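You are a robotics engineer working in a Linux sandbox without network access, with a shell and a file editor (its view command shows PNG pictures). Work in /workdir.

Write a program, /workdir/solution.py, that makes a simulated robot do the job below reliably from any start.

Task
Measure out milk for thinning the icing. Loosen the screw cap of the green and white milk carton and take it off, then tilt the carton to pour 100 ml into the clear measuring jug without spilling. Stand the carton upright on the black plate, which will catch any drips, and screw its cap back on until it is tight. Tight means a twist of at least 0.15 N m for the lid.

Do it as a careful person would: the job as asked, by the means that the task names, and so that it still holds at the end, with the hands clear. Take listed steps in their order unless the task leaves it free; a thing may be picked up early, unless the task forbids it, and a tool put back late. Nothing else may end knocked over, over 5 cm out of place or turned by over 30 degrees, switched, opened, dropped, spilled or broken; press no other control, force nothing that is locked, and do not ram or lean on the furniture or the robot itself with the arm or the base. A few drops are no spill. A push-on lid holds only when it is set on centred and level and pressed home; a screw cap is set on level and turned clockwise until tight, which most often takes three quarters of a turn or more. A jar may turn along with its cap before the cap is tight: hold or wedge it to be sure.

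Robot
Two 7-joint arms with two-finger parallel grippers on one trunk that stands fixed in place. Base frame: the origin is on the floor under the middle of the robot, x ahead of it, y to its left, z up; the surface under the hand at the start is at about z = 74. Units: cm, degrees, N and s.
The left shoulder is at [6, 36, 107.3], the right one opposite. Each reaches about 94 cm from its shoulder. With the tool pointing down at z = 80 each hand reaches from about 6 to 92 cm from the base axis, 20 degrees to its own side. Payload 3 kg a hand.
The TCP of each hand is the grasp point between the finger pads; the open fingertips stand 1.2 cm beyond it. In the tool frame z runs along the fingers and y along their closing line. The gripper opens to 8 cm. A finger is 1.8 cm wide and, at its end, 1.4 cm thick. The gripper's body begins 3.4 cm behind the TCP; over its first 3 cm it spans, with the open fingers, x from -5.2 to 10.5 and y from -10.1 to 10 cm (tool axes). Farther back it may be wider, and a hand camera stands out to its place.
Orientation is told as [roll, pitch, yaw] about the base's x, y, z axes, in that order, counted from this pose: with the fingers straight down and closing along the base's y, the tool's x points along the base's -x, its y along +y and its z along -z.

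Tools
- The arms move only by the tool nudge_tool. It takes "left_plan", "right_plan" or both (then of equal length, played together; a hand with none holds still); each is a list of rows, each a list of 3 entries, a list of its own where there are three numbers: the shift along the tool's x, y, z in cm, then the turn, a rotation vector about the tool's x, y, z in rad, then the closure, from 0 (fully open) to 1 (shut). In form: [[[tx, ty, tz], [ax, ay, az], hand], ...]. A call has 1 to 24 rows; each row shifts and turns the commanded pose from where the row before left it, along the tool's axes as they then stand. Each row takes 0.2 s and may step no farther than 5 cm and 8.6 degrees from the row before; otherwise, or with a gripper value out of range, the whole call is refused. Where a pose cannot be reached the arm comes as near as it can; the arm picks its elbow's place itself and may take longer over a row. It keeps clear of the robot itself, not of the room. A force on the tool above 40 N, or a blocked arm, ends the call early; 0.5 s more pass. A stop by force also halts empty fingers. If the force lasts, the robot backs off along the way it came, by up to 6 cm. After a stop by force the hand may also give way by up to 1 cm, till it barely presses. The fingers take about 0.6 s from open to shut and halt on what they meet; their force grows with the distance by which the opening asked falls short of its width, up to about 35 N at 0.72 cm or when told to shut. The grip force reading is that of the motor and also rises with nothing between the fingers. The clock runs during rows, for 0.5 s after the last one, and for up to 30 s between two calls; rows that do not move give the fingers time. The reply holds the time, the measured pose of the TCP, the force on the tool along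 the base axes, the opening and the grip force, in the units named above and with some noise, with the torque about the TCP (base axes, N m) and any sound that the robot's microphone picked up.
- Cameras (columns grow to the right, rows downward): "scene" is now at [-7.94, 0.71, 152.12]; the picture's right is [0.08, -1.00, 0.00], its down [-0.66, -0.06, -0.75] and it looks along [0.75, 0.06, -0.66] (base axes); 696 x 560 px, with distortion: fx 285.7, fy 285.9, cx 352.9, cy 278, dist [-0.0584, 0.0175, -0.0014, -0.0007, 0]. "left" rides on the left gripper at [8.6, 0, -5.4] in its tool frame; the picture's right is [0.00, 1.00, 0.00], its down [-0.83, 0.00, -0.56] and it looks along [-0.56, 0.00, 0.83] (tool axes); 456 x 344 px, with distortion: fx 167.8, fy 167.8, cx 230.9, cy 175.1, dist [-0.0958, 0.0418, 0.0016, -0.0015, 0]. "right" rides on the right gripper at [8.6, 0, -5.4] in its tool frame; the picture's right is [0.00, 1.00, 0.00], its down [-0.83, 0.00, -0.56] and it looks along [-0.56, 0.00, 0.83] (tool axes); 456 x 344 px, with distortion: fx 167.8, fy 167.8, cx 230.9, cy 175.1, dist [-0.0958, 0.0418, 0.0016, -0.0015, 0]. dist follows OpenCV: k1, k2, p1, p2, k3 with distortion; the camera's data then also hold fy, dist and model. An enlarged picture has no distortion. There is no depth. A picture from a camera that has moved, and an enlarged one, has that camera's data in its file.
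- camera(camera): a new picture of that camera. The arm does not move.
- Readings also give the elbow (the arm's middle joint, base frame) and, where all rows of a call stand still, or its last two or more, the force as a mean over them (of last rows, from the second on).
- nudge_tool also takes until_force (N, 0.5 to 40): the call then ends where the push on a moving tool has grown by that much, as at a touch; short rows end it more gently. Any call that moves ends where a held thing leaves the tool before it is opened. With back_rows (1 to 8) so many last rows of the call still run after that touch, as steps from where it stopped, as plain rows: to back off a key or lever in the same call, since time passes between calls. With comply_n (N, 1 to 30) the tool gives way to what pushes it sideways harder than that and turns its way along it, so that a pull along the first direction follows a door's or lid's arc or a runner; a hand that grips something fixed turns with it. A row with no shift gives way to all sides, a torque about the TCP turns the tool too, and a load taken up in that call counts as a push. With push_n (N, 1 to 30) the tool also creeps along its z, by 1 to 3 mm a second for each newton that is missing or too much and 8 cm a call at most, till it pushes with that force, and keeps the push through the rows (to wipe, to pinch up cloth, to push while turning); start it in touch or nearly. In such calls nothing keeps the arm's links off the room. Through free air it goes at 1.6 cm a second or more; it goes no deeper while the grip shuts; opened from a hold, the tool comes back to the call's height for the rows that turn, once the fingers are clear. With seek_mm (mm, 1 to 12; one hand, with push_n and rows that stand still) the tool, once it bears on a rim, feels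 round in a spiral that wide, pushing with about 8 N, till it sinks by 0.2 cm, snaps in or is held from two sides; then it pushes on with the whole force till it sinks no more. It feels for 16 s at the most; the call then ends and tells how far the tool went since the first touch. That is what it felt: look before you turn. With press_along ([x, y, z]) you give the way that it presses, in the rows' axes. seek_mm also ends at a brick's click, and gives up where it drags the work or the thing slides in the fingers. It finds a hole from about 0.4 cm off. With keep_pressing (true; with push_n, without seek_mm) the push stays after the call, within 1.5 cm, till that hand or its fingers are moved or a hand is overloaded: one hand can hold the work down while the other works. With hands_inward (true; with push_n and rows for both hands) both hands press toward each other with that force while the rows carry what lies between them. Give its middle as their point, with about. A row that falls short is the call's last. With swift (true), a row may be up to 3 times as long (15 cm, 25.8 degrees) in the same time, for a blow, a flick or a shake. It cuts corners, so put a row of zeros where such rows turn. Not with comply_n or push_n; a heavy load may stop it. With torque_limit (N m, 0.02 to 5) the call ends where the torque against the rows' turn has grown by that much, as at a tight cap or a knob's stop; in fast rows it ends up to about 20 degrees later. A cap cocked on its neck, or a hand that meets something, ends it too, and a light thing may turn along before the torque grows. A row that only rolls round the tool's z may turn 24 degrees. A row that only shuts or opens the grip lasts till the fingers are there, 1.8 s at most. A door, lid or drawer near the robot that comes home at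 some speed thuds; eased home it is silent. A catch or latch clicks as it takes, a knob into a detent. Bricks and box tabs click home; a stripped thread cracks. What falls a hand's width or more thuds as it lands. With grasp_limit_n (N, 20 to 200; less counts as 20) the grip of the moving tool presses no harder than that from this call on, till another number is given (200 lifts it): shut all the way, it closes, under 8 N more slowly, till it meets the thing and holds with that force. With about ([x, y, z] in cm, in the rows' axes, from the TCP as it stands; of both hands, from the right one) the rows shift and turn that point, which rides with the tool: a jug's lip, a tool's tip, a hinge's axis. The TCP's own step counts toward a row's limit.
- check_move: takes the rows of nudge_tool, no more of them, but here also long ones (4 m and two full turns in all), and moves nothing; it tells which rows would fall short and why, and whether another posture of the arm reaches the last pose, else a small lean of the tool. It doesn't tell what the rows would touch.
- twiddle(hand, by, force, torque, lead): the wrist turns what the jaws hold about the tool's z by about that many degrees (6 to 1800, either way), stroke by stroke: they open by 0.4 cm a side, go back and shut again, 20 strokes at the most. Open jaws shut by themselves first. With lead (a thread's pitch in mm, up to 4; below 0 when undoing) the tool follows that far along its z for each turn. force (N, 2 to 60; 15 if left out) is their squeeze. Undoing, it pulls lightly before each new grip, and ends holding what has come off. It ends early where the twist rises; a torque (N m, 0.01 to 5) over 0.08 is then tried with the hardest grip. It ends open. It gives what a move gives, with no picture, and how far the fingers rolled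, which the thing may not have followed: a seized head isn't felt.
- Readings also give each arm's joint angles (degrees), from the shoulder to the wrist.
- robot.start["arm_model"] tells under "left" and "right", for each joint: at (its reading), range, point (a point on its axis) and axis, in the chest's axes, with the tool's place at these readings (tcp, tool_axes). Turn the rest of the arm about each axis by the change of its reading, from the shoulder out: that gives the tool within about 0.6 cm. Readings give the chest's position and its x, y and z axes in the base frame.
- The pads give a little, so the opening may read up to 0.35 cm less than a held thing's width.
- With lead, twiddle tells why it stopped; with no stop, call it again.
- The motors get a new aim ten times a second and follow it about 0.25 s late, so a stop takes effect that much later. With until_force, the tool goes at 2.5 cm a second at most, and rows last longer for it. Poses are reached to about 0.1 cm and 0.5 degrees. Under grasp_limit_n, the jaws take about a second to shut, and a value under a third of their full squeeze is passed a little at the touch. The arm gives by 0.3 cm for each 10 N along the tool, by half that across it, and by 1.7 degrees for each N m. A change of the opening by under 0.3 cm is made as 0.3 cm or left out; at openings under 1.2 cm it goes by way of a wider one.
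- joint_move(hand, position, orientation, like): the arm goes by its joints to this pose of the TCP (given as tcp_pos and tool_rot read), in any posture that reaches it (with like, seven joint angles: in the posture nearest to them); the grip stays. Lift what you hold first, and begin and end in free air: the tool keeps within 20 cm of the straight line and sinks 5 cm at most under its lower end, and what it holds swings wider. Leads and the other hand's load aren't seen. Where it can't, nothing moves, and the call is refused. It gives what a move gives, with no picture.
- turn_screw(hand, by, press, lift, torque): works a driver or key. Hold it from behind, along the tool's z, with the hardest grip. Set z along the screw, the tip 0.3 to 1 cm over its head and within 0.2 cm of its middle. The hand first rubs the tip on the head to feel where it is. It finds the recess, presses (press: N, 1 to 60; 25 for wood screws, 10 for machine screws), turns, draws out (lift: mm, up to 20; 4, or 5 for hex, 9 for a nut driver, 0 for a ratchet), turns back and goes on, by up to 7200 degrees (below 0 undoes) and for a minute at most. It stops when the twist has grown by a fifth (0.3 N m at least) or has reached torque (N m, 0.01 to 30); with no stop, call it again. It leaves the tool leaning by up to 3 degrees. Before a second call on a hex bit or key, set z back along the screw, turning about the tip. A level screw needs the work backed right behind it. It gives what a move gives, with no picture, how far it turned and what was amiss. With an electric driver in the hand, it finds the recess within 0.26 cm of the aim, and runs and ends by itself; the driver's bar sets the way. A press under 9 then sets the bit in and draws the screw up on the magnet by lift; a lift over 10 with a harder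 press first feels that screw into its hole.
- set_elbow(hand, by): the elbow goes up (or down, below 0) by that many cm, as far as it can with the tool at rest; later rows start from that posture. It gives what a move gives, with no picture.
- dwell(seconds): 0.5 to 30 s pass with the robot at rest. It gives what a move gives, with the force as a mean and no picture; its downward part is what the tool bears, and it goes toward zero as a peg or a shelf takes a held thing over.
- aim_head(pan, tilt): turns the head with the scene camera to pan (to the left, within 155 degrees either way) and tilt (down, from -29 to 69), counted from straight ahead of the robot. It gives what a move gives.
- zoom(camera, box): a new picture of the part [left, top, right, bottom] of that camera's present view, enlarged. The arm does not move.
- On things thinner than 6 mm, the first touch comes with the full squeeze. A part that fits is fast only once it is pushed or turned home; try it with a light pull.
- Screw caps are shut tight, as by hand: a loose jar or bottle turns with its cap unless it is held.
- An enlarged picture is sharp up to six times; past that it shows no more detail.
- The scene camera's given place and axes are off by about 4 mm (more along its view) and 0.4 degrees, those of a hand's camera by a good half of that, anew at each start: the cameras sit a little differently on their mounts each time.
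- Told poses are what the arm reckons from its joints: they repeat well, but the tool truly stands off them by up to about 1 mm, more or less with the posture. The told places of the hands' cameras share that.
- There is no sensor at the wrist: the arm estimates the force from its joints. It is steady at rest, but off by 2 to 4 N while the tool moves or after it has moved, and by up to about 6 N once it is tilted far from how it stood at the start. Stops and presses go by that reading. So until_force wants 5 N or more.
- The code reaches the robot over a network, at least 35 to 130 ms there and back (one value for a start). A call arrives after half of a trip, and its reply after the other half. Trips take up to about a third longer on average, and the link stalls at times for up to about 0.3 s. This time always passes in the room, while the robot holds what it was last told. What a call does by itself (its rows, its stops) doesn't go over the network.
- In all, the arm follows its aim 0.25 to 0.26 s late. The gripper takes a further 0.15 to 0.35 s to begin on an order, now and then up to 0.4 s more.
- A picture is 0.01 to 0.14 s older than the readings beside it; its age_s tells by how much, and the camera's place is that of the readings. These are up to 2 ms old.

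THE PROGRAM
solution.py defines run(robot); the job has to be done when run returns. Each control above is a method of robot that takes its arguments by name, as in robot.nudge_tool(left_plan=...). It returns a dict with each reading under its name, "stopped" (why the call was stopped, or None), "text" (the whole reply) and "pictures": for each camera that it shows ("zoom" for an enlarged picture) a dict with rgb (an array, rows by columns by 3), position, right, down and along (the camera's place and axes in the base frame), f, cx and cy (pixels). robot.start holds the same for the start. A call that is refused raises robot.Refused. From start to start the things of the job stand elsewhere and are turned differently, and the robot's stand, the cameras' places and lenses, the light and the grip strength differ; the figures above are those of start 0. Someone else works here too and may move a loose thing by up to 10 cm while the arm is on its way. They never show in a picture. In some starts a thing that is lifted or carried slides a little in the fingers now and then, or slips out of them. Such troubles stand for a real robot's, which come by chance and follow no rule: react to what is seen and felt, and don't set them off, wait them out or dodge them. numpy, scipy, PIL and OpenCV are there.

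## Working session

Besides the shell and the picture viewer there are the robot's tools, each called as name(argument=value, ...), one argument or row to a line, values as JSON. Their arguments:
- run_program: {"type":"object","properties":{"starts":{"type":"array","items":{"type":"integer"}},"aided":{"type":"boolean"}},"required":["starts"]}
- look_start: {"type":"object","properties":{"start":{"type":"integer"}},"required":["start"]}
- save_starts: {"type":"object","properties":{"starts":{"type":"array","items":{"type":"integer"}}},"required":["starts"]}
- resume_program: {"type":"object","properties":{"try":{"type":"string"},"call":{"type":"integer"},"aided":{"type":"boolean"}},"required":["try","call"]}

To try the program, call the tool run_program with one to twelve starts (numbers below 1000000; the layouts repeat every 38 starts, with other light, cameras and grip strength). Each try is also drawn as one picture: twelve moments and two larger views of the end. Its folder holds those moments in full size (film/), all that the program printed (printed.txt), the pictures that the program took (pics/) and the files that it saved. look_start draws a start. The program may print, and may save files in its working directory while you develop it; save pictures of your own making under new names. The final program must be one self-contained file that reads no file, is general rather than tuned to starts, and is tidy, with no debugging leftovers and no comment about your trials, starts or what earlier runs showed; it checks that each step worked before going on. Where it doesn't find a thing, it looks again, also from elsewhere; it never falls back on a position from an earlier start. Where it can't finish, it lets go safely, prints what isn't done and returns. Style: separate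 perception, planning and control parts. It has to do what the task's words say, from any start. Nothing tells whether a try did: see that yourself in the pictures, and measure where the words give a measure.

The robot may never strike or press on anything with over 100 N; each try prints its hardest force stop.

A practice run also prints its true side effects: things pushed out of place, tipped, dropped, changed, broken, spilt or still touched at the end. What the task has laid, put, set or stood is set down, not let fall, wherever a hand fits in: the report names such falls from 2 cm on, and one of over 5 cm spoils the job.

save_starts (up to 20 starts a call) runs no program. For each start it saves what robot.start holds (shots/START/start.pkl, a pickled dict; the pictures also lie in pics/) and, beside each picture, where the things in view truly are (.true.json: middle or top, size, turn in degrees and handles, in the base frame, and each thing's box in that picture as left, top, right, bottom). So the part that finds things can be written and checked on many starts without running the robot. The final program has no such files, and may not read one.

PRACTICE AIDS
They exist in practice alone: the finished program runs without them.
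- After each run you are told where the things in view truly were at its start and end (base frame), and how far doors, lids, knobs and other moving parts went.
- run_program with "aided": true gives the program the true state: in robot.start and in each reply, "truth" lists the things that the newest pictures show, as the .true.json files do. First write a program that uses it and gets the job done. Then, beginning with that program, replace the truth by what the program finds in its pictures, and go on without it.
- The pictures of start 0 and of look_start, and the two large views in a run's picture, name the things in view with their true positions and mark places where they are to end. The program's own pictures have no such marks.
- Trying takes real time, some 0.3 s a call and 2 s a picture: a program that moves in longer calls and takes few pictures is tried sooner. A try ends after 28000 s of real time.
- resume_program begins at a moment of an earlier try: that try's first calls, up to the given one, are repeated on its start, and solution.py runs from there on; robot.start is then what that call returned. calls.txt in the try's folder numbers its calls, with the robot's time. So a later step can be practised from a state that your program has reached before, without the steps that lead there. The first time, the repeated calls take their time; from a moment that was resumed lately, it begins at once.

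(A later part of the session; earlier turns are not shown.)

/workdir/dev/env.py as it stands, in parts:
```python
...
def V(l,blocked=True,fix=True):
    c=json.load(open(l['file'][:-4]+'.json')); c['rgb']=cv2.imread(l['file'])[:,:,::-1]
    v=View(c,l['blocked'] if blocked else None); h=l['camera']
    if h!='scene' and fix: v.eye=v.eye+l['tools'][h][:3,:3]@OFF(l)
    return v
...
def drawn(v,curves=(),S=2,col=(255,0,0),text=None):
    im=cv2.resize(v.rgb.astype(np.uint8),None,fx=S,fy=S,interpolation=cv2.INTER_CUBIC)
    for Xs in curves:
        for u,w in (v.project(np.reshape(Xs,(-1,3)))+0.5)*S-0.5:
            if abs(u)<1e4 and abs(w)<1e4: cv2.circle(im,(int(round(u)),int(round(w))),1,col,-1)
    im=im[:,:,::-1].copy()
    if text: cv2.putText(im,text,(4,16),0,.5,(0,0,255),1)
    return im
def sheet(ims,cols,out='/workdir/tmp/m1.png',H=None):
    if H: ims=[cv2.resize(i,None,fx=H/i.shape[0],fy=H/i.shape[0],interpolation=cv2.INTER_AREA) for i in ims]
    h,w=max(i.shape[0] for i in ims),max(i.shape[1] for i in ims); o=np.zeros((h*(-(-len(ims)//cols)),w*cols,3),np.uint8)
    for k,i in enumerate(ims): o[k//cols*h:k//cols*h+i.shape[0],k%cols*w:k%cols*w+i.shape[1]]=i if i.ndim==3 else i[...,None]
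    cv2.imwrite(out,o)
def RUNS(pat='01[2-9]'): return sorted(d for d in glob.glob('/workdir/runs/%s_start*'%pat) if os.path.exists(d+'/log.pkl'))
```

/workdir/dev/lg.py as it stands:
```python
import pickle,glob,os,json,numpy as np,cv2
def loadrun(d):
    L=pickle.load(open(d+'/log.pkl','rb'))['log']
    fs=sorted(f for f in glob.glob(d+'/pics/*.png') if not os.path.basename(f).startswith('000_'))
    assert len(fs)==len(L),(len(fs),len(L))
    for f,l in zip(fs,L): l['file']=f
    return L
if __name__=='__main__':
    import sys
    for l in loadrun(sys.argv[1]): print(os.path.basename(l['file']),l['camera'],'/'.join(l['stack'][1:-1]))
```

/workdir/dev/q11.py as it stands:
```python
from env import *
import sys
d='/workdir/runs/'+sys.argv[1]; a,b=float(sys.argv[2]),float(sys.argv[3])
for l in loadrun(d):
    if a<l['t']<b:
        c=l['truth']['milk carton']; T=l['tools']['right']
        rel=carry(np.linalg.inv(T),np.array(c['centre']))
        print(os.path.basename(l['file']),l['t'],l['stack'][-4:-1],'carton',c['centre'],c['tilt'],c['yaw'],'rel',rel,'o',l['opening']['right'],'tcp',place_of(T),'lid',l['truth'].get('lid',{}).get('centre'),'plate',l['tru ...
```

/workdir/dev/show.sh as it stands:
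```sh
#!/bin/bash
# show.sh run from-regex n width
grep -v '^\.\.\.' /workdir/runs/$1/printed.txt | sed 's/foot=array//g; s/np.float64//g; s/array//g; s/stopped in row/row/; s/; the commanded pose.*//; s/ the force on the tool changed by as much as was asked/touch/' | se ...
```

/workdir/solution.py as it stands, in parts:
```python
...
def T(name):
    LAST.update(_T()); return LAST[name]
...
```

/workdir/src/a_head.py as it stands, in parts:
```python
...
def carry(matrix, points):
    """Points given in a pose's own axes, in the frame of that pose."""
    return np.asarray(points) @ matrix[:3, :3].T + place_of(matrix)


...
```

```bash
cd /workdir; dev/show.sh 018_start80 'meter_out' 75 230
```

```text
 212.4 meter_out 98.3 ml at 81.6
    nudge_tool 216.7 right [72.16, -26.95, 87.41] q [  68   57  -53  115 -118   44   17] F [-1.0, 0.6, -11.8] M [-0.12, -0.59, 0.26] o 6.85 
    nudge_tool 218.5 right [72.62, -25.88, 87.25] q [  69   59  -54  113 -115   42    3] F [-0.8, 1.6, -8.9] M [-0.03, -0.29, 0.07] o 6.85 
    nudge_tool 219.6 right [73.71, -23.11, 87.28] q [  69   60  -53  110 -111   41   -2] F [-1.6, 2.2, -9.9] M [-0.14, -0.34, 0.16] o 6.85 
    nudge_tool 222.0 left [65.39, -5.1, 113.97] q [ 18  19  10  95  59  54 -95] F [-0.7, -0.5, -2.4] M [-0.33, -0.21, -0.01] o 8.0 
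    joint_move 224.6 left [33.0, 50.03, 119.96] q [-23 -47  -3 140  -2  86 -25] F [1.0, -0.9, -0.9] M [0.18, 0.14, -0.02] o 8.0 
 224.6 look_at_plate Plate(([65.59,  8.3 , 74.  ])) same True TRUE side [66.2, 8.3] y-53 t0 z[74.0, 76.0]
    nudge_tool 227.3 right [70.93, -12.59, 87.32] q [  76   58  -50  109 -106   44   -8] F [-1.8, 1.8, -11.3] M [-0.05, -0.68, 0.24] o 6.85 
 227.3 check_hold foot [-9.   -0.    0.45] change 0.07 tilt 0.0 TRUE milk [71.9, -12.9] y-108 t8 z[77.9, 102.0]
    nudge_tool 229.7 right [67.95, -2.19, 87.33] q [  80   57  -46  105 -101   46  -15] F [-0.7, 0.9, -9.6] M [-0.05, -0.31, 0.12] o 6.85 
 229.7 check_hold foot [-8.9  -0.    0.45] change 0.06 tilt 0.0 TRUE milk [68.9, -2.4] y-103 t9 z[77.9, 102.0]
    nudge_tool 231.9 right [65.12, 8.36, 87.42] q [ 82  59 -42  96 -96  48 -22] F [-0.8, 1.7, -11.6] M [-0.17, -0.49, 0.02] o 6.82 
 231.9 check_hold foot [-8.9  -0.    0.45] change 0.21 tilt 0.0 TRUE milk [66.3, 8.2] y-97 t14 z[77.0, 101.3]
    nudge_tool 235.6 left [55.92, 34.81, 119.38] q [  4 -15  -7 119  15  71 -77] F [-1.6, 1.0, -0.5] M [-0.06, -0.24, -0.1] o 8.0 
 235.6 look_at_plate Plate(([65.59,  8.3 , 74.  ])) same True TRUE side [66.2, 8.3] y-53 t0 z[74.0, 76.0]
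    nudge_tool 236.8 right [65.12, 8.34, 87.37] q [ 82  59 -42  96 -96  48 -22] F [-0.1, 1.9, -10.0] M [-0.12, -0.45, -0.01] o 6.85 
    nudge_tool 239.0 right [65.2, 8.4, 84.89] q [ 81  62 -41  94 -96  49 -21] F [0.2, 2.6, -7.8] M [-0.08, -0.38, 0.03] o 6.85 ["row 6 (right hand):touch
    nudge_tool 240.1 right [65.23, 8.4, 84.89] q [ 81  62 -41  94 -96  48 -21] F [-0.2, 2.8, -6.7] M [-0.14, -0.48, -0.05] o 6.85 ["row 3 (right hand):touch
    nudge_tool 241.2 right [65.19, 8.41, 84.89] q [ 81  62 -41  94 -96  49 -21] F [-0.6, 2.6, -6.4] M [-0.1, -0.61, -0.06] o 6.85 ["row 3 (right hand):touch
    nudge_tool 243.2 right [65.19, 8.41, 84.89] q [ 81  62 -41  94 -96  49 -21] F [-1.48, 2.61, -3.45] M [-0.09, -0.68, -0.06] o 8.0 
 243.2 set_down Carton(([65.59,  8.3 , 74.6 ]), yaw=(-7.368448882972217)) TRUE milk [78.8, 6.8] y-97 t94 z[73.8, 82.5]
    nudge_tool 245.8 right [59.64, 9.02, 83.15] q [ 86  60 -39 100 -94  53 -19] F [1.5, 1.4, -0.9] M [-0.12, -0.6, -0.02] o 8.0 
       . fit_face None [0.65 0.32]
    nudge_tool 247.3 right [59.66, 9.0, 83.13] q [ 86  60 -39 100 -94  53 -19] F [1.42, 1.41, -0.95] M [-0.13, -0.59, -0.02] o 8.0 
    nudge_tool 249.3 right [56.17, 9.44, 83.11] q [ 90  58 -38 104 -93  56 -19] F [0.2, 1.8, -2.2] M [-0.03, -0.54, 0.05] o 8.0 
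    nudge_tool 251.9 right [56.28, 9.37, 114.03] q [102  19 -52 114 -99  56 -47] F [-1.5, 1.5, -2.1] M [-0.13, -0.67, 0.06] o 8.0 
 251.9 close_in Carton(([65.59,  8.3 , 74.6 ]), yaw=(-7.368448882972217)) h8.5 -> False 8.0 TRUE milk [78.8, 6.9] y-97 t94 z[73.8, 82.5]
    joint_move 253.9 left [33.0, 49.99, 120.0] q [-23 -47  -3 140  -2  86 -25] F [0.3, 0.2, -1.1] M [0.11, 0.07, -0.02] o 8.0 
    joint_move 255.9 right [56.22, 9.48, 114.05] q [  72   13  -18  114 -105   65  -49] F [-2.3, 1.4, -1.2] M [-0.13, -0.52, 0.09] o 8.0 
    nudge_tool 256.9 right [56.23, 9.56, 113.91] q [  72   13  -18  114 -105   65  -48] F [-1.0, 2.5, -1.4] M [-0.12, -0.48, 0.04] o 8.0 
 256.9 look_at_carton True Carton(([63.15,  7.53, 74.6 ]), yaw=-6.626001382186194) TRUE milk [78.8, 6.9] y-97 t94 z[73.8, 82.5]
    nudge_tool 258.4 right [53.77, 8.59, 113.99] q [  73    9  -17  119 -106   67  -48] F [-0.8, 1.8, -1.5] M [-0.04, -0.42, -0.06] o 8.0 
 258.4 look_at_carton True Carton(([62.  ,  7.18, 74.6 ]), yaw=84.3962120548833) TRUE milk [78.8, 6.9] y-97 t94 z[73.8, 82.5]
    nudge_tool 260.3 right [52.57, 8.06, 104.21] q [  73   17  -16  123 -108   70  -36] F [-1.5, 1.8, 0.5] M [0.11, -0.39, 0.02] o 8.0 
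 260.3 look_at_carton True Carton(([59.2 ,  6.55, 74.6 ]), yaw=-5.013770259320379) TRUE milk [78.8, 6.9] y-97 t94 z[73.8, 82.5]
    nudge_tool 262.1 right [52.59, 8.07, 113.99] q [  72    7  -15  122 -107   68  -47] F [-2.0, 1.2, -1.8] M [-0.08, -0.5, 0.16] o 8.0 
    nudge_tool 263.4 right [49.79, 7.47, 113.98] q [  73    4  -13  126 -106   70  -47] F [0.1, 2.4, -1.3] M [-0.06, -0.49, -0.05] o 8.0 
 263.4 look_at_carton True Carton(([61.33,  7.41, 74.6 ]), yaw=56.53710902999997) TRUE milk [78.8, 6.9] y-97 t94 z[73.8, 82.5]
    joint_move 265.7 right [53.49, 12.67, 113.91] q [ 77  30 -16  92 -80  91 -60] F [-3.4, 1.5, -0.2] M [-0.14, -0.43, 0.29] o 8.0 
    nudge_tool 266.7 right [53.36, 12.58, 114.11] q [ 77  29 -16  92 -80  91 -60] F [0.0, 2.8, -1.3] M [-0.17, -0.49, 0.03] o 8.0 
 266.7 look_at_carton True Carton(([62.61, 12.06, 74.6 ]), yaw=79.75427490433094) TRUE milk [78.8, 6.9] y-97 t94 z[73.8, 82.5]
    joint_move 268.5 right [53.27, 13.69, 113.99] q [ 76  18 -17 109 -98  71 -52] F [-0.9, 2.7, -0.7] M [-0.1, -0.41, -0.03] o 8.0 
    nudge_tool 269.4 right [53.3, 13.79, 113.97] q [ 76  18 -17 108 -98  71 -52] F [-1.4, 1.3, -0.9] M [0.02, -0.52, 0.06] o 8.0 
 269.4 look_at_carton True Carton(([62.2 , 11.78, 74.6 ]), yaw=79.53960426800458) TRUE milk [78.8, 6.9] y-97 t94 z[73.8, 82.5]
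    nudge_tool 271.3 right [53.0, 13.48, 104.29] q [ 75  26 -16 110 -99  72 -42] F [-1.2, 1.9, -0.1] M [-0.12, -0.34, 0.11] o 8.0 
 271.3 look_at_carton True Carton(([59.88, 12.75, 74.6 ]), yaw=79.44241028915431) TRUE milk [78.8, 6.9] y-97 t94 z[73.8, 82.5]
    nudge_tool 273.1 right [52.98, 13.43, 113.99] q [ 75  17 -15 109 -98  72 -52] F [-1.7, 2.6, -3.3] M [-0.08, -0.81, -0.13] o 8.0 
    nudge_tool 274.4 right [50.51, 14.5, 113.99] q [ 77  17 -14 110 -96  75 -53] F [0.4, 1.9, -1.5] M [-0.03, -0.5, 0.01] o 8.0 
 274.4 look_at_carton True Carton(([61.07, 12.1 , 74.6 ]), yaw=79.17894361149897) TRUE milk [78.8, 6.9] y-97 t94 z[73.8, 82.5]
    nudge_tool 275.8 right [51.78, 13.92, 113.95] q [ 76  17 -14 110 -97  74 -52] F [-0.3, 2.9, -2.2] M [0.01, -0.53, -0.02] o 8.0 
 275.8 look_at_carton True Carton(([61.57, 11.86, 74.6 ]), yaw=79.6093901747659) TRUE milk [78.8, 6.9] y-97 t94 z[73.8, 82.5]
    nudge_tool 277.7 right [52.28, 13.54, 104.22] q [ 77  26 -16 110 -98  73 -42] F [-1.0, 1.5, -0.4] M [-0.14, -0.47, 0.12] o 8.0 
 277.7 look_at_carton True Carton(([59.51, 12.82, 74.6 ]), yaw=79.778145990637) TRUE milk [78.8, 6.9] y-97 t94 z[73.8, 82.5]
    nudge_tool 279.5 right [52.33, 13.52, 114.06] q [ 76  17 -16 110 -97  73 -52] F [-0.4, 2.2, -1.8] M [-0.19, -0.55, -0.06] o 8.0 
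    nudge_tool 280.8 right [50.21, 14.48, 113.92] q [ 78  16 -15 110 -97  75 -52] F [0.6, 1.7, -1.6] M [-0.1, -0.46, 0.01] o 8.0 
 280.8 look_at_carton True Carton(([60.37,  9.6 , 74.6 ]), yaw=-8.46570163396797) TRUE milk [78.8, 6.9] y-97 t94 z[73.8, 82.5]
    nudge_tool 282.3 right [51.03, 11.1, 114.01] q [  76   11  -16  117 -101   72  -50] F [0.0, 3.1, -2.1] M [-0.08, -0.51, -0.07] o 8.0 
 282.3 look_at_carton True Carton(([61.13, 10.72, 74.6 ]), yaw=81.97004215843096) TRUE milk [78.8, 6.9] y-97 t94 z[73.8, 82.5]
    nudge_tool 283.8 right [51.76, 11.95, 114.02] q [  76   13  -16  115 -101   71  -50] F [-1.6, 2.8, -1.6] M [-0.06, -0.71, -0.07] o 8.0 
 283.8 look_at_carton True Carton(([60.96,  8.52, 74.6 ]), yaw=81.4401045304495) TRUE milk [78.8, 6.9] y-97 t94 z[73.8, 82.5]
Not done: screw the cap on tight (the carton could not be gripped)
END ['screw the cap on tight'] 98 ml at 81.6 283.8
```

```bash
cd /workdir; sed -n '/def slide/,/^# ---/p' src/b_see.py; cd dev; cat > q12.py <<'EOF'
from env import *
import sys
def rel(l):
    c=l['truth']['milk carton']; T=l['tools']['right']
    return carry(np.linalg.inv(T),np.array(c['centre']))
for d in RUNS('01[468]'):
    out=[]; last=None
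    for l in loadrun(d):
        if l['camera']=='right' and l['hold'] is not None and l['stack'][-3] in('check_hold','close_in'):
            r=rel(l)
            if last is None or np.abs(r-last).max()>0.14: out.append('t%.0f tilt%.0f/%d (%.1f %.1f %.1f)'%(l['t'],l['tilt'],l['truth']['milk carton']['tilt'],*r)); last=r
    print(d[-11:],'; '.join(out))
print(l['truth']['milk carton'])
EOF
python3 q12.py | cut -c1-330
```

```text
    def slide(self, view, tool):
        """In cm; None if it is too far to tell."""
        fits = []
        for (ink, seen), rows in itertools.product(self.prints(view, tool, np.arange(-4, 11)), range(-10, 42, 2)):
            then, known = (part[max(rows, 0):len(part) + min(rows, 0)] for part in self.first)
            now, shown = (part[max(-rows, 0):len(part) - max(rows, 0)] for part in (ink, seen))
            both = known * shown
            change = (both * np.abs(now - then)).sum() / ((both * (now + then + 0.06)).sum() + 1e-6)
            fits.append((change + 0.002 * abs(rows), rows * self.STEP))
        change, slide = min(fits)
        FALL[0] = change  # DBG
        return slide if change < 0.3 else None


# --------------------------------------------------------------------- the cap
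/014_start5 t30 tilt0/0 (3.1 0.0 0.4); t291 tilt0/0 (3.2 0.0 0.3); t310 tilt0/0 (3.2 0.1 0.7)
/014_start9 t31 tilt0/0 (3.1 0.0 0.5); t117 tilt0/0 (-0.2 0.0 0.3); t145 tilt0/0 (3.2 0.1 0.4); t173 tilt45/45 (2.9 0.0 0.5); t326 tilt0/0 (3.3 0.0 0.3)
016_start11 t30 tilt0/0 (3.1 -0.0 0.6)
016_start12 t30 tilt0/0 (3.1 0.0 0.3)
016_start13 t30 tilt0/0 (3.3 0.0 0.6); t332 tilt0/0 (3.2 0.0 0.3)
016_start14 t30 tilt0/0 (3.1 0.0 0.6); t279 tilt0/0 (3.2 -0.0 0.2)
016_start16 t31 tilt0/0 (3.1 -0.0 0.4); t301 tilt0/0 (3.2 -0.1 0.3)
016_start17 t30 tilt0/0 (3.1 -0.0 0.4); t305 tilt0/0 (3.1 -0.0 0.5)
016_start19 t33 tilt0/0 (3.1 -0.1 0.4)
016_start21 t31 tilt0/0 (3.1 0.0 0.4); t136 tilt15/15 (3.1 0.1 0.4); t143 tilt56/57 (3.3 0.1 0.3); t332 tilt0/0 (3.1 0.1 0.4); t354 tilt0/0 (3.1 0.1 0.3)
016_start22 t30 tilt0/0 (3.1 -0.0 0.3); t122 tilt0/6 (-1.7 -0.2 0.0); t160 tilt0/0 (3.1 -0.0 0.5); t175 tilt0/3 (2.8 -0.0 0.7); t340 tilt0/8 (2.1 -0.0 1.0); t363 tilt0/0 (3.2 -0.1 0.3)
/016_start4 t32 tilt0/0 (3.1 0.0 0.4)
/016_start6 t30 tilt0/0 (3.1 0.0 0.4); t262 tilt0/3 (2.5 0.0 0.5); t283 tilt0/0 (3.2 0.1 0.6)
/016_start8 t30 tilt0/0 (3.1 0.1 0.3)
018_start76 t30 tilt0/0 (3.2 -0.0 0.5); t306 tilt0/0 (3.2 -0.0 0.3)
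018_start77 t28 tilt0/0 (3.2 0.0 0.3); t67 tilt0/0 (3.2 -0.0 0.5)
018_start78 t29 tilt0/0 (3.1 -0.0 0.2)
018_start79 t29 tilt0/0 (-8.6 -0.0 0.5); t68 tilt0/0 (3.2 -0.0 0.6); t351 tilt0/2 (3.0 -0.1 0.7); t372 tilt0/0 (3.2 -0.1 0.6)
018_start80 t29 tilt0/0 (3.1 -0.0 0.5); t119 tilt0/4 (2.8 0.0 0.7); t227 tilt0/8 (2.6 -0.0 1.0); t232 tilt0/14 (1.7 0.0 1.2)
018_start81 t29 tilt0/0 (3.1 0.0 0.6)
018_start82 t29 tilt0/0 (3.1 0.1 0.4); t118 tilt0/4 (-1.4 0.1 0.0); t149 tilt0/0 (3.1 0.1 0.4); t178 tilt45/45 (3.3 0.0 0.4); t324 tilt0/0 (3.1 0.2 0.4); t326 tilt0/2 (2.9 0.1 0.5); t358 tilt0/0 (3.2 0.1 0.2)
018_start83 t30 tilt0/0 (3.1 0.0 0.5)
018_start84 t29 tilt0/0 (3.1 -0.0 0.5); t304 tilt0/0 (3.2 0.0 0.4)
018_start86 t27 tilt0/0 (3.1 0.0 0.3)
018_start91 t29 tilt0/0 (3.1 0.1 0.2); t68 tilt0/0 (3.2 0.0 0.4); t299 tilt0/2 (2.9 0.1 0.5)
018_start93 t31 tilt0/0 (3.0 -0.0 0.3); t122 tilt0/1 (2.9 -0.1 0.4); t284 tilt0/3 (2.7 -0.0 0.6); t305 tilt0/0 (3.2 -0.0 0.6)
{'name': 'milk carton', 'centre': [58.6, 14.0, 86.3], 'size': [6.9, 6.9, 23.3], 'yaw': 180.0, 'tilt': 0, 'foot_top_z': [74.6, 97.9]}
```

```bash
cd /workdir/dev; python3 q11.py 018_start80 225 247 | cut -c1-220; cat > q13.py <<'EOF'
from env import *
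import sys
d='/workdir/runs/'+sys.argv[1]; a,b=float(sys.argv[2]),float(sys.argv[3]); cam=sys.argv[4] if len(sys.argv)>4 else ''
ims=[drawn(V(l),[],1,text='%s %.0f'%(l['camera'],l['t'])) for l in loadrun(d) if a<l['t']<b and cam in l['camera']]
print(len(ims)); sheet(ims[:16],4,H=280)
EOF
python3 q13.py 018_start80 225 258
```

```text
191_right.png 227.3 ['g', 'check_hold', 'picture'] carton [71.9, -12.9, 89.9] 8 -108.0 rel [ 2.58 -0.01  1.03] o 6.85 tcp [ 70.93 -12.59  87.32] lid [74.9, 23.1, 74.5] plate [66.2, 8.3]
193_right.png 229.7 ['g', 'check_hold', 'picture'] carton [68.9, -2.4, 89.9] 9 -103.0 rel [ 2.57 -0.01  0.97] o 6.85 tcp [67.95 -2.19 87.33] lid [74.9, 23.1, 74.5] plate [66.2, 8.3]
196_right.png 231.9 ['g', 'check_hold', 'picture'] carton [66.3, 8.2, 89.1] 14 -97.0 rel [1.68 0.01 1.19] o 6.82 tcp [65.12  8.36 87.42] lid [74.9, 23.1, 74.5] plate [66.2, 8.3]
197_zoom.png 231.9 ['look_again', 'close_up', 'close_up'] carton [66.4, 8.2, 89.1] 15 -97.0 rel [ 1.68 -0.    1.29] o 6.82 tcp [65.12  8.36 87.42] lid [74.9, 23.1, 74.5] plate [66.2, 8.3]
199_zoom.png 235.6 ['look_again', 'close_up', 'close_up'] carton [66.5, 8.2, 89.0] 18 -97.0 rel [ 1.63 -0.03  1.38] o 6.85 tcp [65.13  8.34 87.37] lid [74.9, 23.1, 74.5] plate [66.2, 8.3]
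200_zoom.png 235.6 ['look_again', 'close_up', 'close_up'] carton [66.5, 8.2, 88.9] 18 -97.0 rel [ 1.53 -0.03  1.38] o 6.85 tcp [65.13  8.34 87.37] lid [74.9, 23.1, 74.5] plate [66.2, 8.3]
201_zoom.png 235.6 ['look_again', 'close_up', 'close_up'] carton [66.5, 8.2, 89.0] 18 -97.0 rel [ 1.63 -0.03  1.38] o 6.85 tcp [65.13  8.34 87.37] lid [74.9, 23.1, 74.5] plate [66.2, 8.3]
209_right.png 245.8 ['g', 'close_in', 'picture'] carton [78.8, 6.9, 78.1] 94 -97.0 rel [-5.08 -0.3  19.27] o 8.0 tcp [59.64  9.02 83.15] lid [74.9, 23.1, 74.5] plate [66.7, 8.3]
10
```

View /workdir/tmp/m1.png

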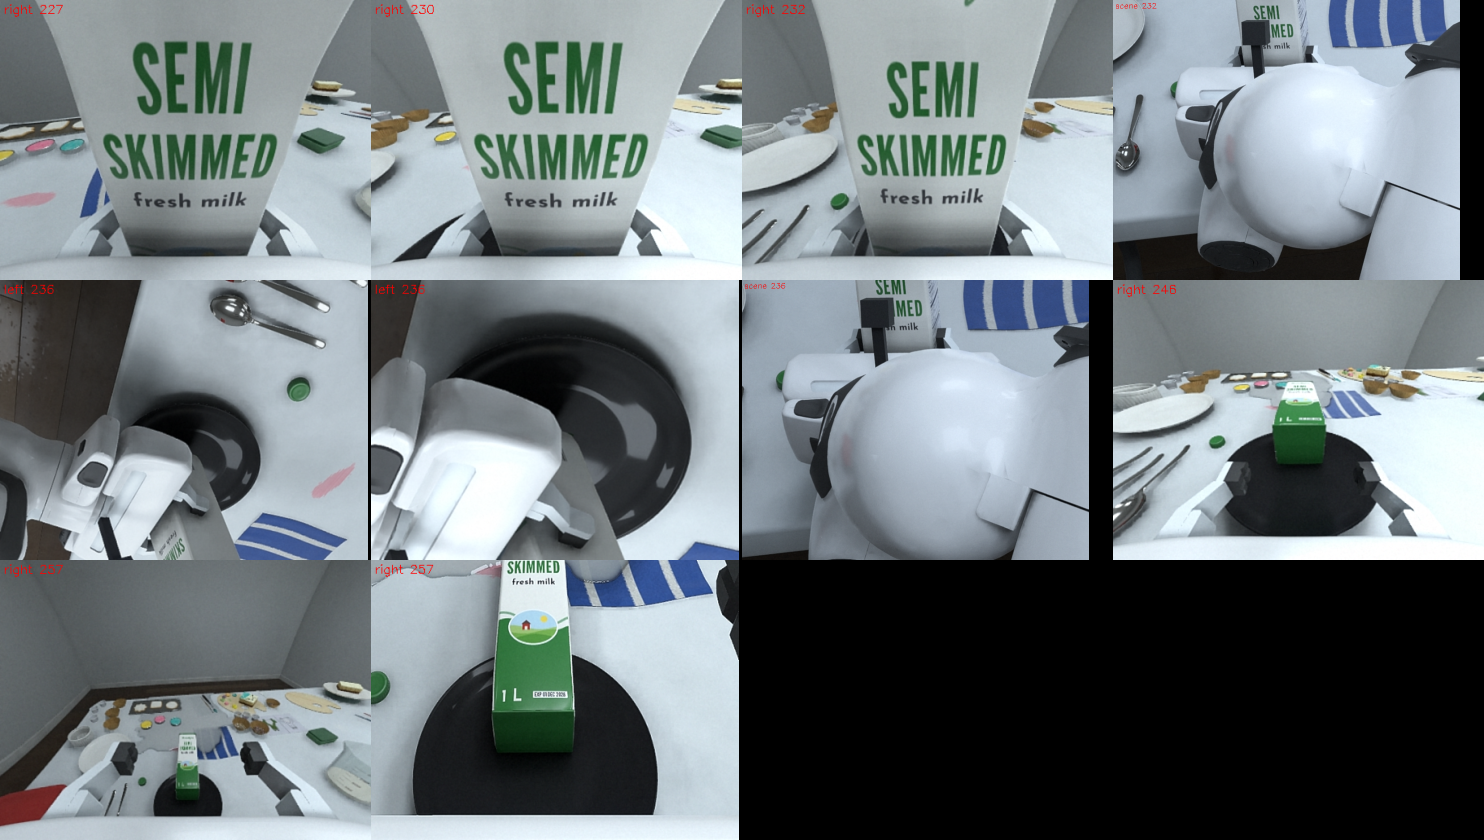

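```bash
cd /workdir; dev/show.sh 018_start80 'fit_face' 9 200; sed -n 17,22p runs/018_start80/calls.txt; cat > dev/e10.py <<'EOF'
import numpy as np
from scipy.spatial.transform import Rotation
FD=np.diag([-1.,1,-1])
def run(robot):
    st=dict(robot.start)
    def R(): return Rotation.from_euler('xyz',st['right_tool_rot'],degrees=True).as_matrix()@FD
    def truth():
        r=robot.camera(camera='right'); st.update(r)
        t=[t for t in r['truth'] if t['name']=='milk carton'][0]
        print(r['right_tcp_pos'],r['right_tool_rot'],t['centre'],t['tilt'],t['foot_top_z'],(R().T@(np.array(t['centre'])-r['right_tcp_pos'])).round(2),r['right_ft_force'])
    robot.nudge_tool(right_plan=[[[0,0,0],[0,0,0],0.0]]*4); truth()
    for k in range(12):
        robot.nudge_tool(right_plan=[[[0,0,0.06],[0,0,0],0.0]]*2); truth()
EOF
cp dev/e10.py solution.py
```

```text
       . fit_face [ 61.59 -15.36  74.  ] [1.07 0.47]
    nudge_tool 23.7 right [58.63, -10.15, 82.5] q [ 76  61 -34  98 -52  80 -37] F [-0.1, 2.7, -0.3] M [-0.13, -0.47, 0.14] o 8.0 
       . fit_face [ 61.47 -15.31  74.  ] [1.07 0.47]
    nudge_tool 27.1 right [61.25, -14.91, 82.54] q [ 72  60 -36 101 -55  74 -35] F [-1.2, 4.1, -0.1] M [-0.06, -0.37, 0.07] o 8.0 
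    nudge_tool 28.6 right [61.25, -14.89, 82.54] q [ 72  60 -36 101 -55  74 -35] F [-0.97, 4.02, 0.16] M [0.02, -0.26, 0.09] o 6.85 
  28.6 close_in Carton(([ 61.47, -15.31,  74.  ]), yaw=(-60.32296103906168)) h8.5 -> True 6.85 TRUE milk [61.5, -15.3] y-151 t0 z[74.0, 97.3]
    nudge_tool 32.0 left [45.76, 11.87, 120.07] q [ -6 -21  32 118  11  80   0] F [0.2, 0.3, -0.8] M [0.04, 0.16, 0.01] o 8.0 
    nudge_tool 35.2 left [61.46, -15.28, 103.49] q [ 22  48  37  59 -27  80  21] F [0.6, -0.2, 0.4] M [0.05, 0.15, -0.03] o 8.0 
    nudge_tool 39.3 left [61.42, -15.33, 103.71] q [ 16  52  51  59 -38  83 -75] F [-0.1, -0.5, -2.2] M [0.16, 0.05, 0.04] o 8.0 
17 17.0 s camera
18 17.1 s zoom
19 18.2 s nudge_tool
20 21.3 s nudge_tool
21 21.4 s camera
22 23.7 s nudge_tool
```

```bash
cd /workdir; echo == 86; dev/show.sh 018_start86 'close_in' 12 230; echo == 79; dev/show.sh 018_start79 'meter_out' 60 230 | grep -v -E 'nudge_tool|joint_move'; grep -E "put_cap_down|survey" runs/018_start79/printed.txt | cut -c1-420
```

```text
== 86
  26.7 close_in Carton(([ 71.37, -15.46,  74.  ]), yaw=(-58.096130636775285)) h8.5 -> True 6.85 TRUE milk [71.3, -15.4] y122 t0 z[74.0, 97.3]
!! shift_carton Trouble('there is no free spot for the carton')
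Not done: take the cap off, pour 100 ml, stand the carton on the plate, screw the cap on tight (there is no free spot for the carton)
  26.7 check_hold foot [-8.5  -0.    0.45] change 0.01 tilt 0.0 TRUE milk [71.3, -15.3] y122 t0 z[74.0, 97.3]
    nudge_tool 36.0 right [71.15, -15.11, 82.56] q [ 58  66 -30  83 -64  75 -40] F [3.8, -1.4, -2.0] M [-0.01, -0.09, -0.16] o 6.85 
    nudge_tool 37.1 right [71.15, -15.11, 82.56] q [ 58  66 -30  83 -64  75 -40] F [5.3, -1.8, -1.7] M [0.04, -0.17, -0.1] o 6.85 ["row 2 (right hand):touch
    nudge_tool 38.4 right [71.17, -15.09, 82.56] q [ 58  66 -30  83 -64  75 -40] F [5.43, -1.3, -2.34] M [-0.16, -0.27, -0.26] o 7.96 
  38.4 set_down Carton(([ 71.38, -15.48,  74.  ]), yaw=-58.09995766284845) TRUE milk [71.3, -15.4] y122 t0 z[74.0, 97.3]
    nudge_tool 39.6 right [71.17, -15.09, 82.56] q [ 58  66 -30  83 -64  75 -40] F [5.49, -1.34, -2.28] M [-0.18, -0.26, -0.25] o 7.96 
    nudge_tool 42.9 right [66.46, -7.42, 82.53] q [ 63  67 -26  80 -60  84 -42] F [5.4, -2.4, -1.2] M [0.06, -0.26, -0.03] o 7.96 
    nudge_tool 45.5 right [66.32, -7.49, 114.0] q [ 71  34 -35  91 -69  88 -62] F [4.0, -3.8, -1.7] M [-0.03, -0.28, 0.03] o 7.96 
  45.5 let_go 
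== 79
 335.5 meter_out 102.8 ml at 84.9
 348.1 look_at_plate Plate(([57.62, 12.75, 74.  ])) same True TRUE side [58.0, 12.6] y-11 t0 z[74.0, 76.0]
 351.2 check_hold foot [-8.7  -0.    0.45] change 0.06 tilt 0.0 TRUE milk [60.3, 0.3] y-97 t2 z[78.1, 101.6]
 353.9 check_hold foot [-8.6  -0.    0.45] change 0.07 tilt 0.0 TRUE milk [57.8, 12.7] y-91 t2 z[78.1, 101.6]
 358.4 look_at_plate Plate(([57.62, 12.75, 74.  ])) same True TRUE side [58.0, 12.6] y-11 t0 z[74.0, 76.0]
 364.1 set_down Carton(([57.62, 12.75, 74.6 ]), yaw=(-0.646512233072265)) TRUE milk [57.5, 12.8] y-90 t0 z[74.6, 97.9]
       . fit_face [57.31 12.56 74.6 ] [1.   0.23]
 372.0 close_in Carton(([57.31, 12.56, 74.6 ]), yaw=(-0.646512233072265)) h8.5 -> True 6.85 TRUE milk [57.5, 12.7] y-90 t0 z[74.6, 97.9]
 374.5 check_hold foot [-8.5  -0.    0.45] change 0.01 tilt 0.0 TRUE milk [57.5, 12.7] y-90 t0 z[74.6, 97.9]
 378.4 set_down Carton(([57.32, 12.62, 74.6 ]), yaw=-0.7999999999999903) TRUE milk [57.5, 12.7] y-90 t0 z[74.6, 97.9]
 385.7 let_go 
!! pick_cap Refused('it found no way there; nothing moved')
Not done: screw the cap on tight (it found no way there; nothing moved)
END ['screw the cap on tight'] 103 ml at 84.9 386.9
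   5.9 survey Carton(foot=array([ 68.14, -20.49,  74.  ]), yaw=91.32631108779151) Jug(foot=array([ 57.32, -35.85,  74.  ]), handle=-6.0) Plate(foot=array([57.62, 12.75, 74.  ])) TRUE milk [68.1, -20.6] y178 t0 z[74.0, 97.3]; meas [59.0, -36.3] y-4 t0 z[74.0, 88.5]; side [58.0, 12.6] y-11 t0 z[74.0, 76.0]
 141.3 put_cap_down None (array([69.88, 26.05, 74.55]), array([0., 0., 1.])) [0.03] TRUE lid [70.0, 26.0] y77 t0 z[74.0, 75.1]
```

resume_program(
  try="018_start80",
  call=25,
  aided=true,
)

```text
start 80: the program crashed; ended at 30 s after 2 calls; force stops 0; side effects: none; picture: runs/019_start80/film.png
truly, at the start (base frame, cm): milk carton middle [61.5, -15.3, 85.6], turned -151.0 degrees; measuring jug middle [64.0, -46.3, 81.2], turned -161.0 degrees; side plate middle [66.2, 8.3, 75.0], turned -53.0 degrees; lid middle [61.5, -15.3, 97.1], turned -151.0 degrees
truly, at the end (base frame, cm): milk carton middle [61.5, -15.3, 85.6], turned -151.0 degrees; measuring jug middle [64.0, -46.3, 81.2], turned -161.0 degrees; side plate middle [66.2, 8.3, 75.0], turned -53.0 degrees; lid middle [61.5, -15.3, 97.1], turned -151.0 degrees; wiping cloth middle [89.2, -6.3, 74.1], its own corners [[97.6, -15.2, 74.2], [98.1, 1.7, 74.2], [81.3, 2.4, 74.1], [80.8, -14.5, 74.1]], 100% lying open; baking case of rainbow sprinkles middle [92.4, -29.7, 75.5], turned 90.0 degrees; baking case of sugar pearls middle [96.2, -21.7, 75.5], turned 90.0 degrees; portion cup of black sugar middle [99.7, -31.7, 75.5], turned 90.0 degrees; portion cup of gold sugar shapes middle [103.4, -23.3, 75.5], turned 90.0 degrees; portion cup of pink sugar crystals middle [102.5, -27.8, 75.5], turned 90.0 degrees; teaspoon middle [68.0, 28.5, 74.7], turned -180.0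 degrees
Traceback (most recent call last):
  File "solution.py", line 11, in run
    robot.nudge_tool(right_plan=[[[0,0,0],[0,0,0],0.0]]*4); truth()
                                                            ~~~~~^^
  File "solution.py", line 10, in truth
    print(r['right_tcp_pos'],r['right_tool_rot'],t['centre'],t['tilt'],t['foot_top_z'],(R().T@(np.array(t['centre'])-r['right_tcp_pos'])).round(2),r['right_ft_force'])
          ~^^^^^^^^^^^^^^^^^
KeyError: 'right_tcp_pos'
```

```bash
cd /workdir; echo == 83; dev/show.sh 018_start83 'meter_out' 200 200 | grep -v -E 'nudge_tool|joint_move|fit_face' | head -30; grep -E "put_cap_down|survey" runs/018_start83/printed.txt | cut -c1-420; echo == 82;  grep -n -B6 -A8 "40 N" runs/018_start82/printed.txt | head -30 | sed 's/foot=array//g; s/np.float64//g; s/array//g'| cut -c1-330
```

```text
== 83
 263.2 meter_out 99.8 ml at 87.0
 275.8 look_at_plate Plate(([63.91, 18.76, 74.  ])) same True TRUE side [64.0, 19.0] y90 t0 z[74.0, 76.0]
 281.4 look_at_cap True (([50.  , 27.12, 74.55]), ([0., 0., 1.])) [0.03] TRUE lid [50.0, 27.2] y-85 t0 z[74.0, 75.1]
       . cap_in_hand None [inf]
 287.9 held_cap None (([50.  , 27.12, 74.55]), ([0., 0., 1.])) [inf] TRUE lid [50.0, 27.1] y-85 t0 z[74.0, 75.1]
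 296.1 look_at_cap True (([49.93, 27.13, 74.55]), ([0., 0., 1.])) [0.03] TRUE lid [50.0, 27.2] y-85 t0 z[74.0, 75.1]
       . cap_in_hand None [inf]
 302.9 held_cap None (([49.93, 27.13, 74.55]), ([0., 0., 1.])) [inf] TRUE lid [50.0, 27.2] y-85 t0 z[74.0, 75.1]
 310.8 look_at_cap True (([50.02, 27.09, 74.55]), ([0., 0., 1.])) [0.03] TRUE lid [50.0, 27.2] y-85 t0 z[74.0, 75.1]
       . cap_in_hand None [inf]
 317.6 held_cap None (([50.02, 27.09, 74.55]), ([0., 0., 1.])) [inf] TRUE lid [50.0, 27.1] y-85 t0 z[74.0, 75.1]
 325.4 look_at_cap True (([50.04, 27.1 , 74.55]), ([0., 0., 1.])) [0.03] TRUE lid [50.0, 27.1] y-85 t0 z[74.0, 75.1]
       . cap_in_hand None [inf]
 332.0 held_cap None (([50.04, 27.1 , 74.55]), ([0., 0., 1.])) [inf] TRUE lid [50.1, 27.1] y-85 t0 z[74.0, 75.1]
 339.7 look_at_cap True (([50.05, 27.2 , 74.55]), ([0., 0., 1.])) [0.03] TRUE lid [50.1, 27.2] y-85 t0 z[74.0, 75.1]
       . cap_in_hand None [inf]
 346.7 held_cap None (([50.05, 27.2 , 74.55]), ([0., 0., 1.])) [inf] TRUE lid [50.1, 27.2] y-85 t0 z[74.0, 75.1]
 354.6 look_at_cap True (([50.14, 27.2 , 74.55]), ([0., 0., 1.])) [0.03] TRUE lid [50.2, 27.2] y-85 t0 z[74.0, 75.1]
       . cap_in_hand None [inf]
 361.2 held_cap None (([50.14, 27.2 , 74.55]), ([0., 0., 1.])) [inf] TRUE lid [50.2, 27.2] y-85 t0 z[74.0, 75.1]
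 369.0 look_at_cap True (([50.26, 27.29, 74.55]), ([0., 0., 1.])) [0.03] TRUE lid [50.3, 27.3] y-85 t0 z[74.0, 75.1]
       . cap_in_hand None [inf]
 376.0 held_cap None (([50.26, 27.29, 74.55]), ([0., 0., 1.])) [inf] TRUE lid [50.3, 27.4] y-85 t0 z[74.0, 75.1]
 384.0 look_at_cap True (([50.28, 27.34, 74.55]), ([0., 0., 1.])) [0.03] TRUE lid [50.3, 27.3] y-85 t0 z[74.0, 75.1]
       . cap_in_hand None [inf]
 391.0 held_cap None (([50.28, 27.34, 74.55]), ([0., 0., 1.])) [inf] TRUE lid [50.3, 27.4] y-85 t0 z[74.0, 75.1]
!! pick_cap Trouble('the cap could not be picked up')
Not done: stand the carton on the plate, screw the cap on tight (the cap could not be picked up)
 398.2 check_hold foot [-8.5  -0.    0.45] change 0.03 tilt 0.0 TRUE milk [68.8, -16.6] y52 t0 z[78.5, 101.9]
 403.8 set_down Carton(([ 68.79, -16.47,  74.  ]), yaw=-37.70000273975258) TRUE milk [68.9, -16.5] y52 t0 z[74.0, 97.3]
   6.8 survey Carton(foot=array([64.75, -2.08, 74.  ]), yaw=71.73387313278792) Jug(foot=array([ 54.68, -35.98,  74.  ]), handle=170.0) Plate(foot=array([63.91, 18.76, 74.  ])) TRUE milk [64.9, -1.9] y73 t0 z[74.0, 97.3]; meas [53.6, -35.7] y172 t0 z[74.0, 88.5]; side [64.0, 19.0] y90 t0 z[74.0, 76.0]
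 106.1 put_cap_down None (array([50.02, 27.12, 74.55]), array([0., 0., 1.])) [0.03] TRUE lid [50.0, 27.2] y-85 t0 z[74.0, 75.1]
== 82
28-    nudge_tool 76.1 left [56.18, -10.38, 103.69] q [29 26 17 88 -8 67 94] F [1.1, 0.4, -2.2] M [0.21, 0.1, -0.14] o 2.62 
29-    nudge_tool 80.5 left [56.15, -10.4, 103.62] q [ 17  29  33  88 -16  68 -15] F [1.0, -0.1, -1.8] M [0.16, 0.01, 0.03] o 2.62 
30-  80.5 unscrew None None [1.16 0.52] TRUE lid [56.1, -10.4] y-176 t1 z[102.4, 103.6]
31-    nudge_tool 88.5 left [49.32, 21.81, 103.92] q [ -9 -15  26 138   8  56 -85] F [-0.1, -2.0, -1.4] M [0.35, -0.17, 0.07] o 2.62 
32-    nudge_tool 92.9 left [48.1, 27.02, 76.02] q [ -2  23   9 147 -23  10 -73] F [0.8, 1.0, -1.4] M [-0.01, 0.12, 0.23] o 2.62 
33-    nudge_tool 95.3 left [48.0, 26.95, 75.26] q [ -1  25   9 147 -23  10 -73] F [0.6, 0.6, 0.2] M [0.01, 0.26, 0.2] o 2.62 ["stopped in row 9 (left hand): the force on the tool changed by as much as was asked; the commanded pose now lies on the row's line, as far along as the tool got"]
34:    nudge_tool 96.5 left [48.0, 26.95, 75.27] q [ -2  25   9 147 -23  10 -73] F [-0.93, 0.97, 1.58] M [0.09, 0.22, 0.0] o 4.9 ['stops so far: 1, the hardest at 40 N', 'stopped in row 2 (left hand): the force on the tool passed its limit at 40 N (the readings are from after the stop); the commanded pose is now the measured one
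35:    nudge_tool 99.1 left [48.03, 27.06, 81.24] q [ -9  14  18 150 -15  18 -80] F [0.6, -0.6, -2.3] M [0.32, 0.16, -0.22] o 4.9 ['stops so far: 1, the hardest at 40 N']
36:    nudge_tool 100.9 left [48.04, 27.06, 81.24] q [ -9  14  18 150 -15  18 -80] F [0.64, -0.61, -2.22] M [0.35, 0.15, -0.22] o 8.02 ['stops so far: 1, the hardest at 40 N']
37- 100.9 look_at_cap True (([47.94, 26.99, 74.55]), ([0., 0., 1.])) [0.02] TRUE lid [47.9, 27.0] y149 t0 z[74.0, 75.1]
38:    nudge_tool 103.8 left [47.91, 26.99, 114.01] q [-11 -25  20 132   9  71 -98] F [0.5, 0.0, -2.5] M [0.07, 0.15, 0.01] o 8.02 ['stops so far: 1, the hardest at 40 N']
39- 103.8 put_cap_down None (([47.94, 26.99, 74.55]), ([0., 0., 1.])) [0.02] TRUE lid [47.9, 27.0] y149 t0 z[74.0, 75.1]
40:    joint_move 106.3 left [32.93, 50.03, 120.01] q [-23 -47  -3 140  -2  86 -25] F [1.1, -1.0, -1.4] M [0.29, 0.06, 0.1] o 8.02 ['stops so far: 1, the hardest at 40 N']
41-       . find_jug None [0.5  0.45]
42:    nudge_tool 111.3 left [56.19, -17.82, 118.11] q [ 23  34  37  62 -17  80 -17] F [0.0, 1.6, 0.1] M [-0.1, 0.29, 0.13] o 8.02 ['stops so far: 1, the hardest at 40 N']
43-       . find_jug Jug(([ 60.62, -33.43,  74.  ]), handle=0.0) [0.86 0.33]
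44- 111.3 look_at_jug Jug(([ 61.62, -33.43,  74.  ]), handle=26.0) same True [0.86 0.33] TRUE meas [62.5, -32.8] y27 t0 z[74.0, 88.5]
45- 111.3 pour_with_gauge side 1 heading -27 detour 0.0
46:    joint_move 115.8 left [32.95, 50.04, 119.97] q [-23 -47  -3 140  -2  86 -25] F [0.9, -0.8, -0.8] M [0.26, 0.08, 0.12] o 8.02 ['stops so far: 1, the hardest at 40 N']
47:    nudge_tool 118.0 right [61.96, -10.61, 87.17] q [ 77  55 -38 105 -63  71 -36] F [-7.1, -0.8, 4.3] M [-0.31, 0.18, 0.51] o 6.95 ['stops so far: 1, the hardest at 40 N']
48-!! check_hold Slipped()
49- 118.0 check_hold foot [-13.17  -0.     0.45] change 0.62 tilt 0.0 TRUE milk [61.9, -10.7] y-51 t4 z[73.9, 97.7]
50:    nudge_tool 119.1 right [61.94, -10.64, 87.17] q [ 77  54 -38 105 -63  71 -36] F [-5.3, -1.2, 1.9] M [-0.48, -0.05, 0.42] o 6.95 ['stops so far: 1, the hardest at 40 N']
51:    nudge_tool 120.2 right [61.91, -10.64, 87.17] q [ 77  54 -38 105 -63  71 -36] F [-4.0, -0.5, -0.3] M [-0.33, -0.15, 0.46] o 6.95 ['stops so far: 1, the hardest at 40 N', "stopped in row 2 (right hand): the force on the tool changed by as much as was asked; the commanded pose now lies on the row's line, as far along as the
52:    nudge_tool 121.7 right [61.95, -10.61, 87.16] q [ 77  54 -38 105 -63  71 -36] F [-5.18, -0.46, 0.12] M [-0.32, 0.03, 0.53] o 8.02 ['stops so far: 1, the hardest at 40 N']
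53- 121.7 set_down Carton(([ 62.24, -10.98,  74.  ]), yaw=-50.99995665591813) TRUE milk [61.5, -11.1] y-51 t2 z[74.0, 97.5]
54:    nudge_tool 122.9 right [61.95, -10.62, 87.16] q [ 77  54 -38 105 -63  71 -36] F [-5.2, -0.37, 0.11] M [-0.29, 0.02, 0.51] o 8.02 ['stops so far: 1, the hardest at 40 N']
55:    nudge_tool 126.3 right [56.32, -3.69, 87.19] q [ 82  54 -34 101 -58  80 -38] F [-0.9, 1.0, -0.7] M [-0.16, -0.27, 0.29] o 8.02 ['stops so far: 1, the hardest at 40 N']
56:    nudge_tool 128.6 right [56.29, -3.76, 113.99] q [ 91  24 -44 107 -70  90 -56] F [-0.8, -0.5, 0.2] M [-0.19, -0.13, 0.29] o 8.02 ['stops so far: 1, the hardest at 40 N']
57- 128.6 let_go 
```

```bash
cd /workdir; sed -i "s/print(r\['right_tcp_pos'\],r\['right_tool_rot'\]/r=st; print(r['right_tcp_pos'],r['right_tool_rot']/; s/robot.nudge_tool(right_plan=\[\[\[0,0,0\],\[0,0,0\],0.0\]\]\*4);/st.update(robot.nudge_tool(right_plan=[[[0,0,0],[0,0,0],0.0]]*4));/; s/robot.nudge_tool(right_plan=\[\[\[0,0,0.06\],\[0,0,0\],0.0\]\]\*2);/st.update(robot.nudge_tool(right_plan=[[[0,0,0.06],[0,0,0],0.0]]*2));/" dev/e10.py; cp dev/e10.py solution.py; cd dev; python3 q13.py 018_start83 278 304 left
```

```text
4
```

resume_program(
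  try="018_start80",
  call=25,
  aided=true,
)

```text
start 80: the program ran to its end; ended at 43 s after 26 calls; force stops 0; side effects: none; picture: runs/020_start80/film.png
truly, at the start (base frame, cm): milk carton middle [61.5, -15.3, 85.6], turned -151.0 degrees; measuring jug middle [64.0, -46.3, 81.2], turned -161.0 degrees; side plate middle [66.2, 8.3, 75.0], turned -53.0 degrees; lid middle [61.5, -15.3, 97.1], turned -151.0 degrees
truly, at the end (base frame, cm): milk carton middle [62.0, -16.1, 85.6], turned -150.0 degrees; measuring jug middle [64.0, -46.3, 81.2], turned -161.0 degrees; side plate middle [66.2, 8.3, 75.0], turned -53.0 degrees; lid middle [62.0, -16.1, 97.1], turned -150.0 degrees; wiping cloth middle [89.2, -6.3, 74.1], its own corners [[97.6, -15.2, 74.2], [98.1, 1.7, 74.2], [81.3, 2.4, 74.1], [80.8, -14.5, 74.1]], 100% lying open; baking case of rainbow sprinkles middle [92.4, -29.7, 75.5], turned 90.0 degrees; baking case of sugar pearls middle [96.2, -21.7, 75.5], turned 90.0 degrees; portion cup of black sugar middle [99.7, -31.7, 75.5], turned 90.0 degrees; portion cup of gold sugar shapes middle [103.4, -23.3, 75.5], turned 90.0 degrees; portion cup of pink sugar crystals middle [102.5, -27.8, 75.5], turned 90.0 degrees
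[61.25, -14.89, 82.53] [-88.6, 90.0, 31.1] [61.5, -15.3, 85.6] 0 [74.0, 97.3] [ 3.07 -0.01  0.48] [-0.9, 3.6, 0.3]
[61.33, -15.01, 82.53] [-91.7, 90.0, 28.0] [61.5, -15.3, 85.6] 0 [74.0, 97.3] [ 3.07 -0.    0.34] [-0.6, 3.5, -0.2]
[61.43, -15.12, 82.54] [-86.1, 90.0, 33.6] [61.5, -15.3, 85.6] 0 [74.0, 97.3] [3.06 0.03 0.19] [-0.8, 3.5, -0.2]
[61.4, -15.25, 82.52] [-96.3, 90.0, 23.4] [61.5, -15.3, 85.6] 0 [74.0, 97.3] [ 3.08 -0.06  0.09] [-1.2, 2.8, -1.0]
[61.5, -15.31, 82.51] [-84.7, 90.0, 35.0] [61.5, -15.3, 85.6] 0 [74.0, 97.3] [ 3.09 -0.   -0.01] [-0.9, 2.8, -0.7]
[61.5, -15.31, 82.5] [-44.9, 90.0, 74.8] [61.5, -15.3, 85.6] 0 [74.0, 97.3] [ 3.1  -0.   -0.01] [-3.1, 3.8, -0.1]
[61.6, -15.4, 82.56] [-30.1, 89.9, 89.7] [61.6, -15.4, 85.6] 0 [74.0, 97.3] [ 3.04 -0.   -0.  ] [-3.5, 5.0, 1.2]
[61.6, -15.41, 82.56] [-30.0, 89.9, 89.8] [61.6, -15.4, 85.7] 0 [74.0, 97.3] [ 3.14 -0.01 -0.01] [-2.7, 5.5, 0.8]
[61.67, -15.58, 82.55] [-28.6, 89.9, 91.2] [61.7, -15.6, 85.6] 0 [74.0, 97.3] [ 3.05 -0.02  0.03] [-2.4, 4.7, 0.5]
[61.68, -15.6, 82.55] [-27.8, 89.8, 92.0] [61.7, -15.6, 85.7] 0 [74.0, 97.3] [ 3.15 -0.02  0.  ] [-2.6, 5.1, 0.1]
[61.79, -15.8, 82.58] [-32.3, 89.9, 87.5] [61.8, -15.8, 85.6] 0 [74.0, 97.3] [ 3.02 -0.01  0.  ] [-2.5, 4.6, -0.4]
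[61.81, -15.92, 82.58] [-33.3, 89.8, 86.5] [61.8, -15.9, 85.7] 0 [74.0, 97.3] [ 3.12 -0.01 -0.03] [-2.5, 5.8, -0.1]
[61.97, -16.16, 82.49] [-62.5, 90.0, 57.2] [62.0, -16.1, 85.6] 0 [74.0, 97.3] [ 3.11 -0.06 -0.04] [-1.0, 2.9, -0.3]
```

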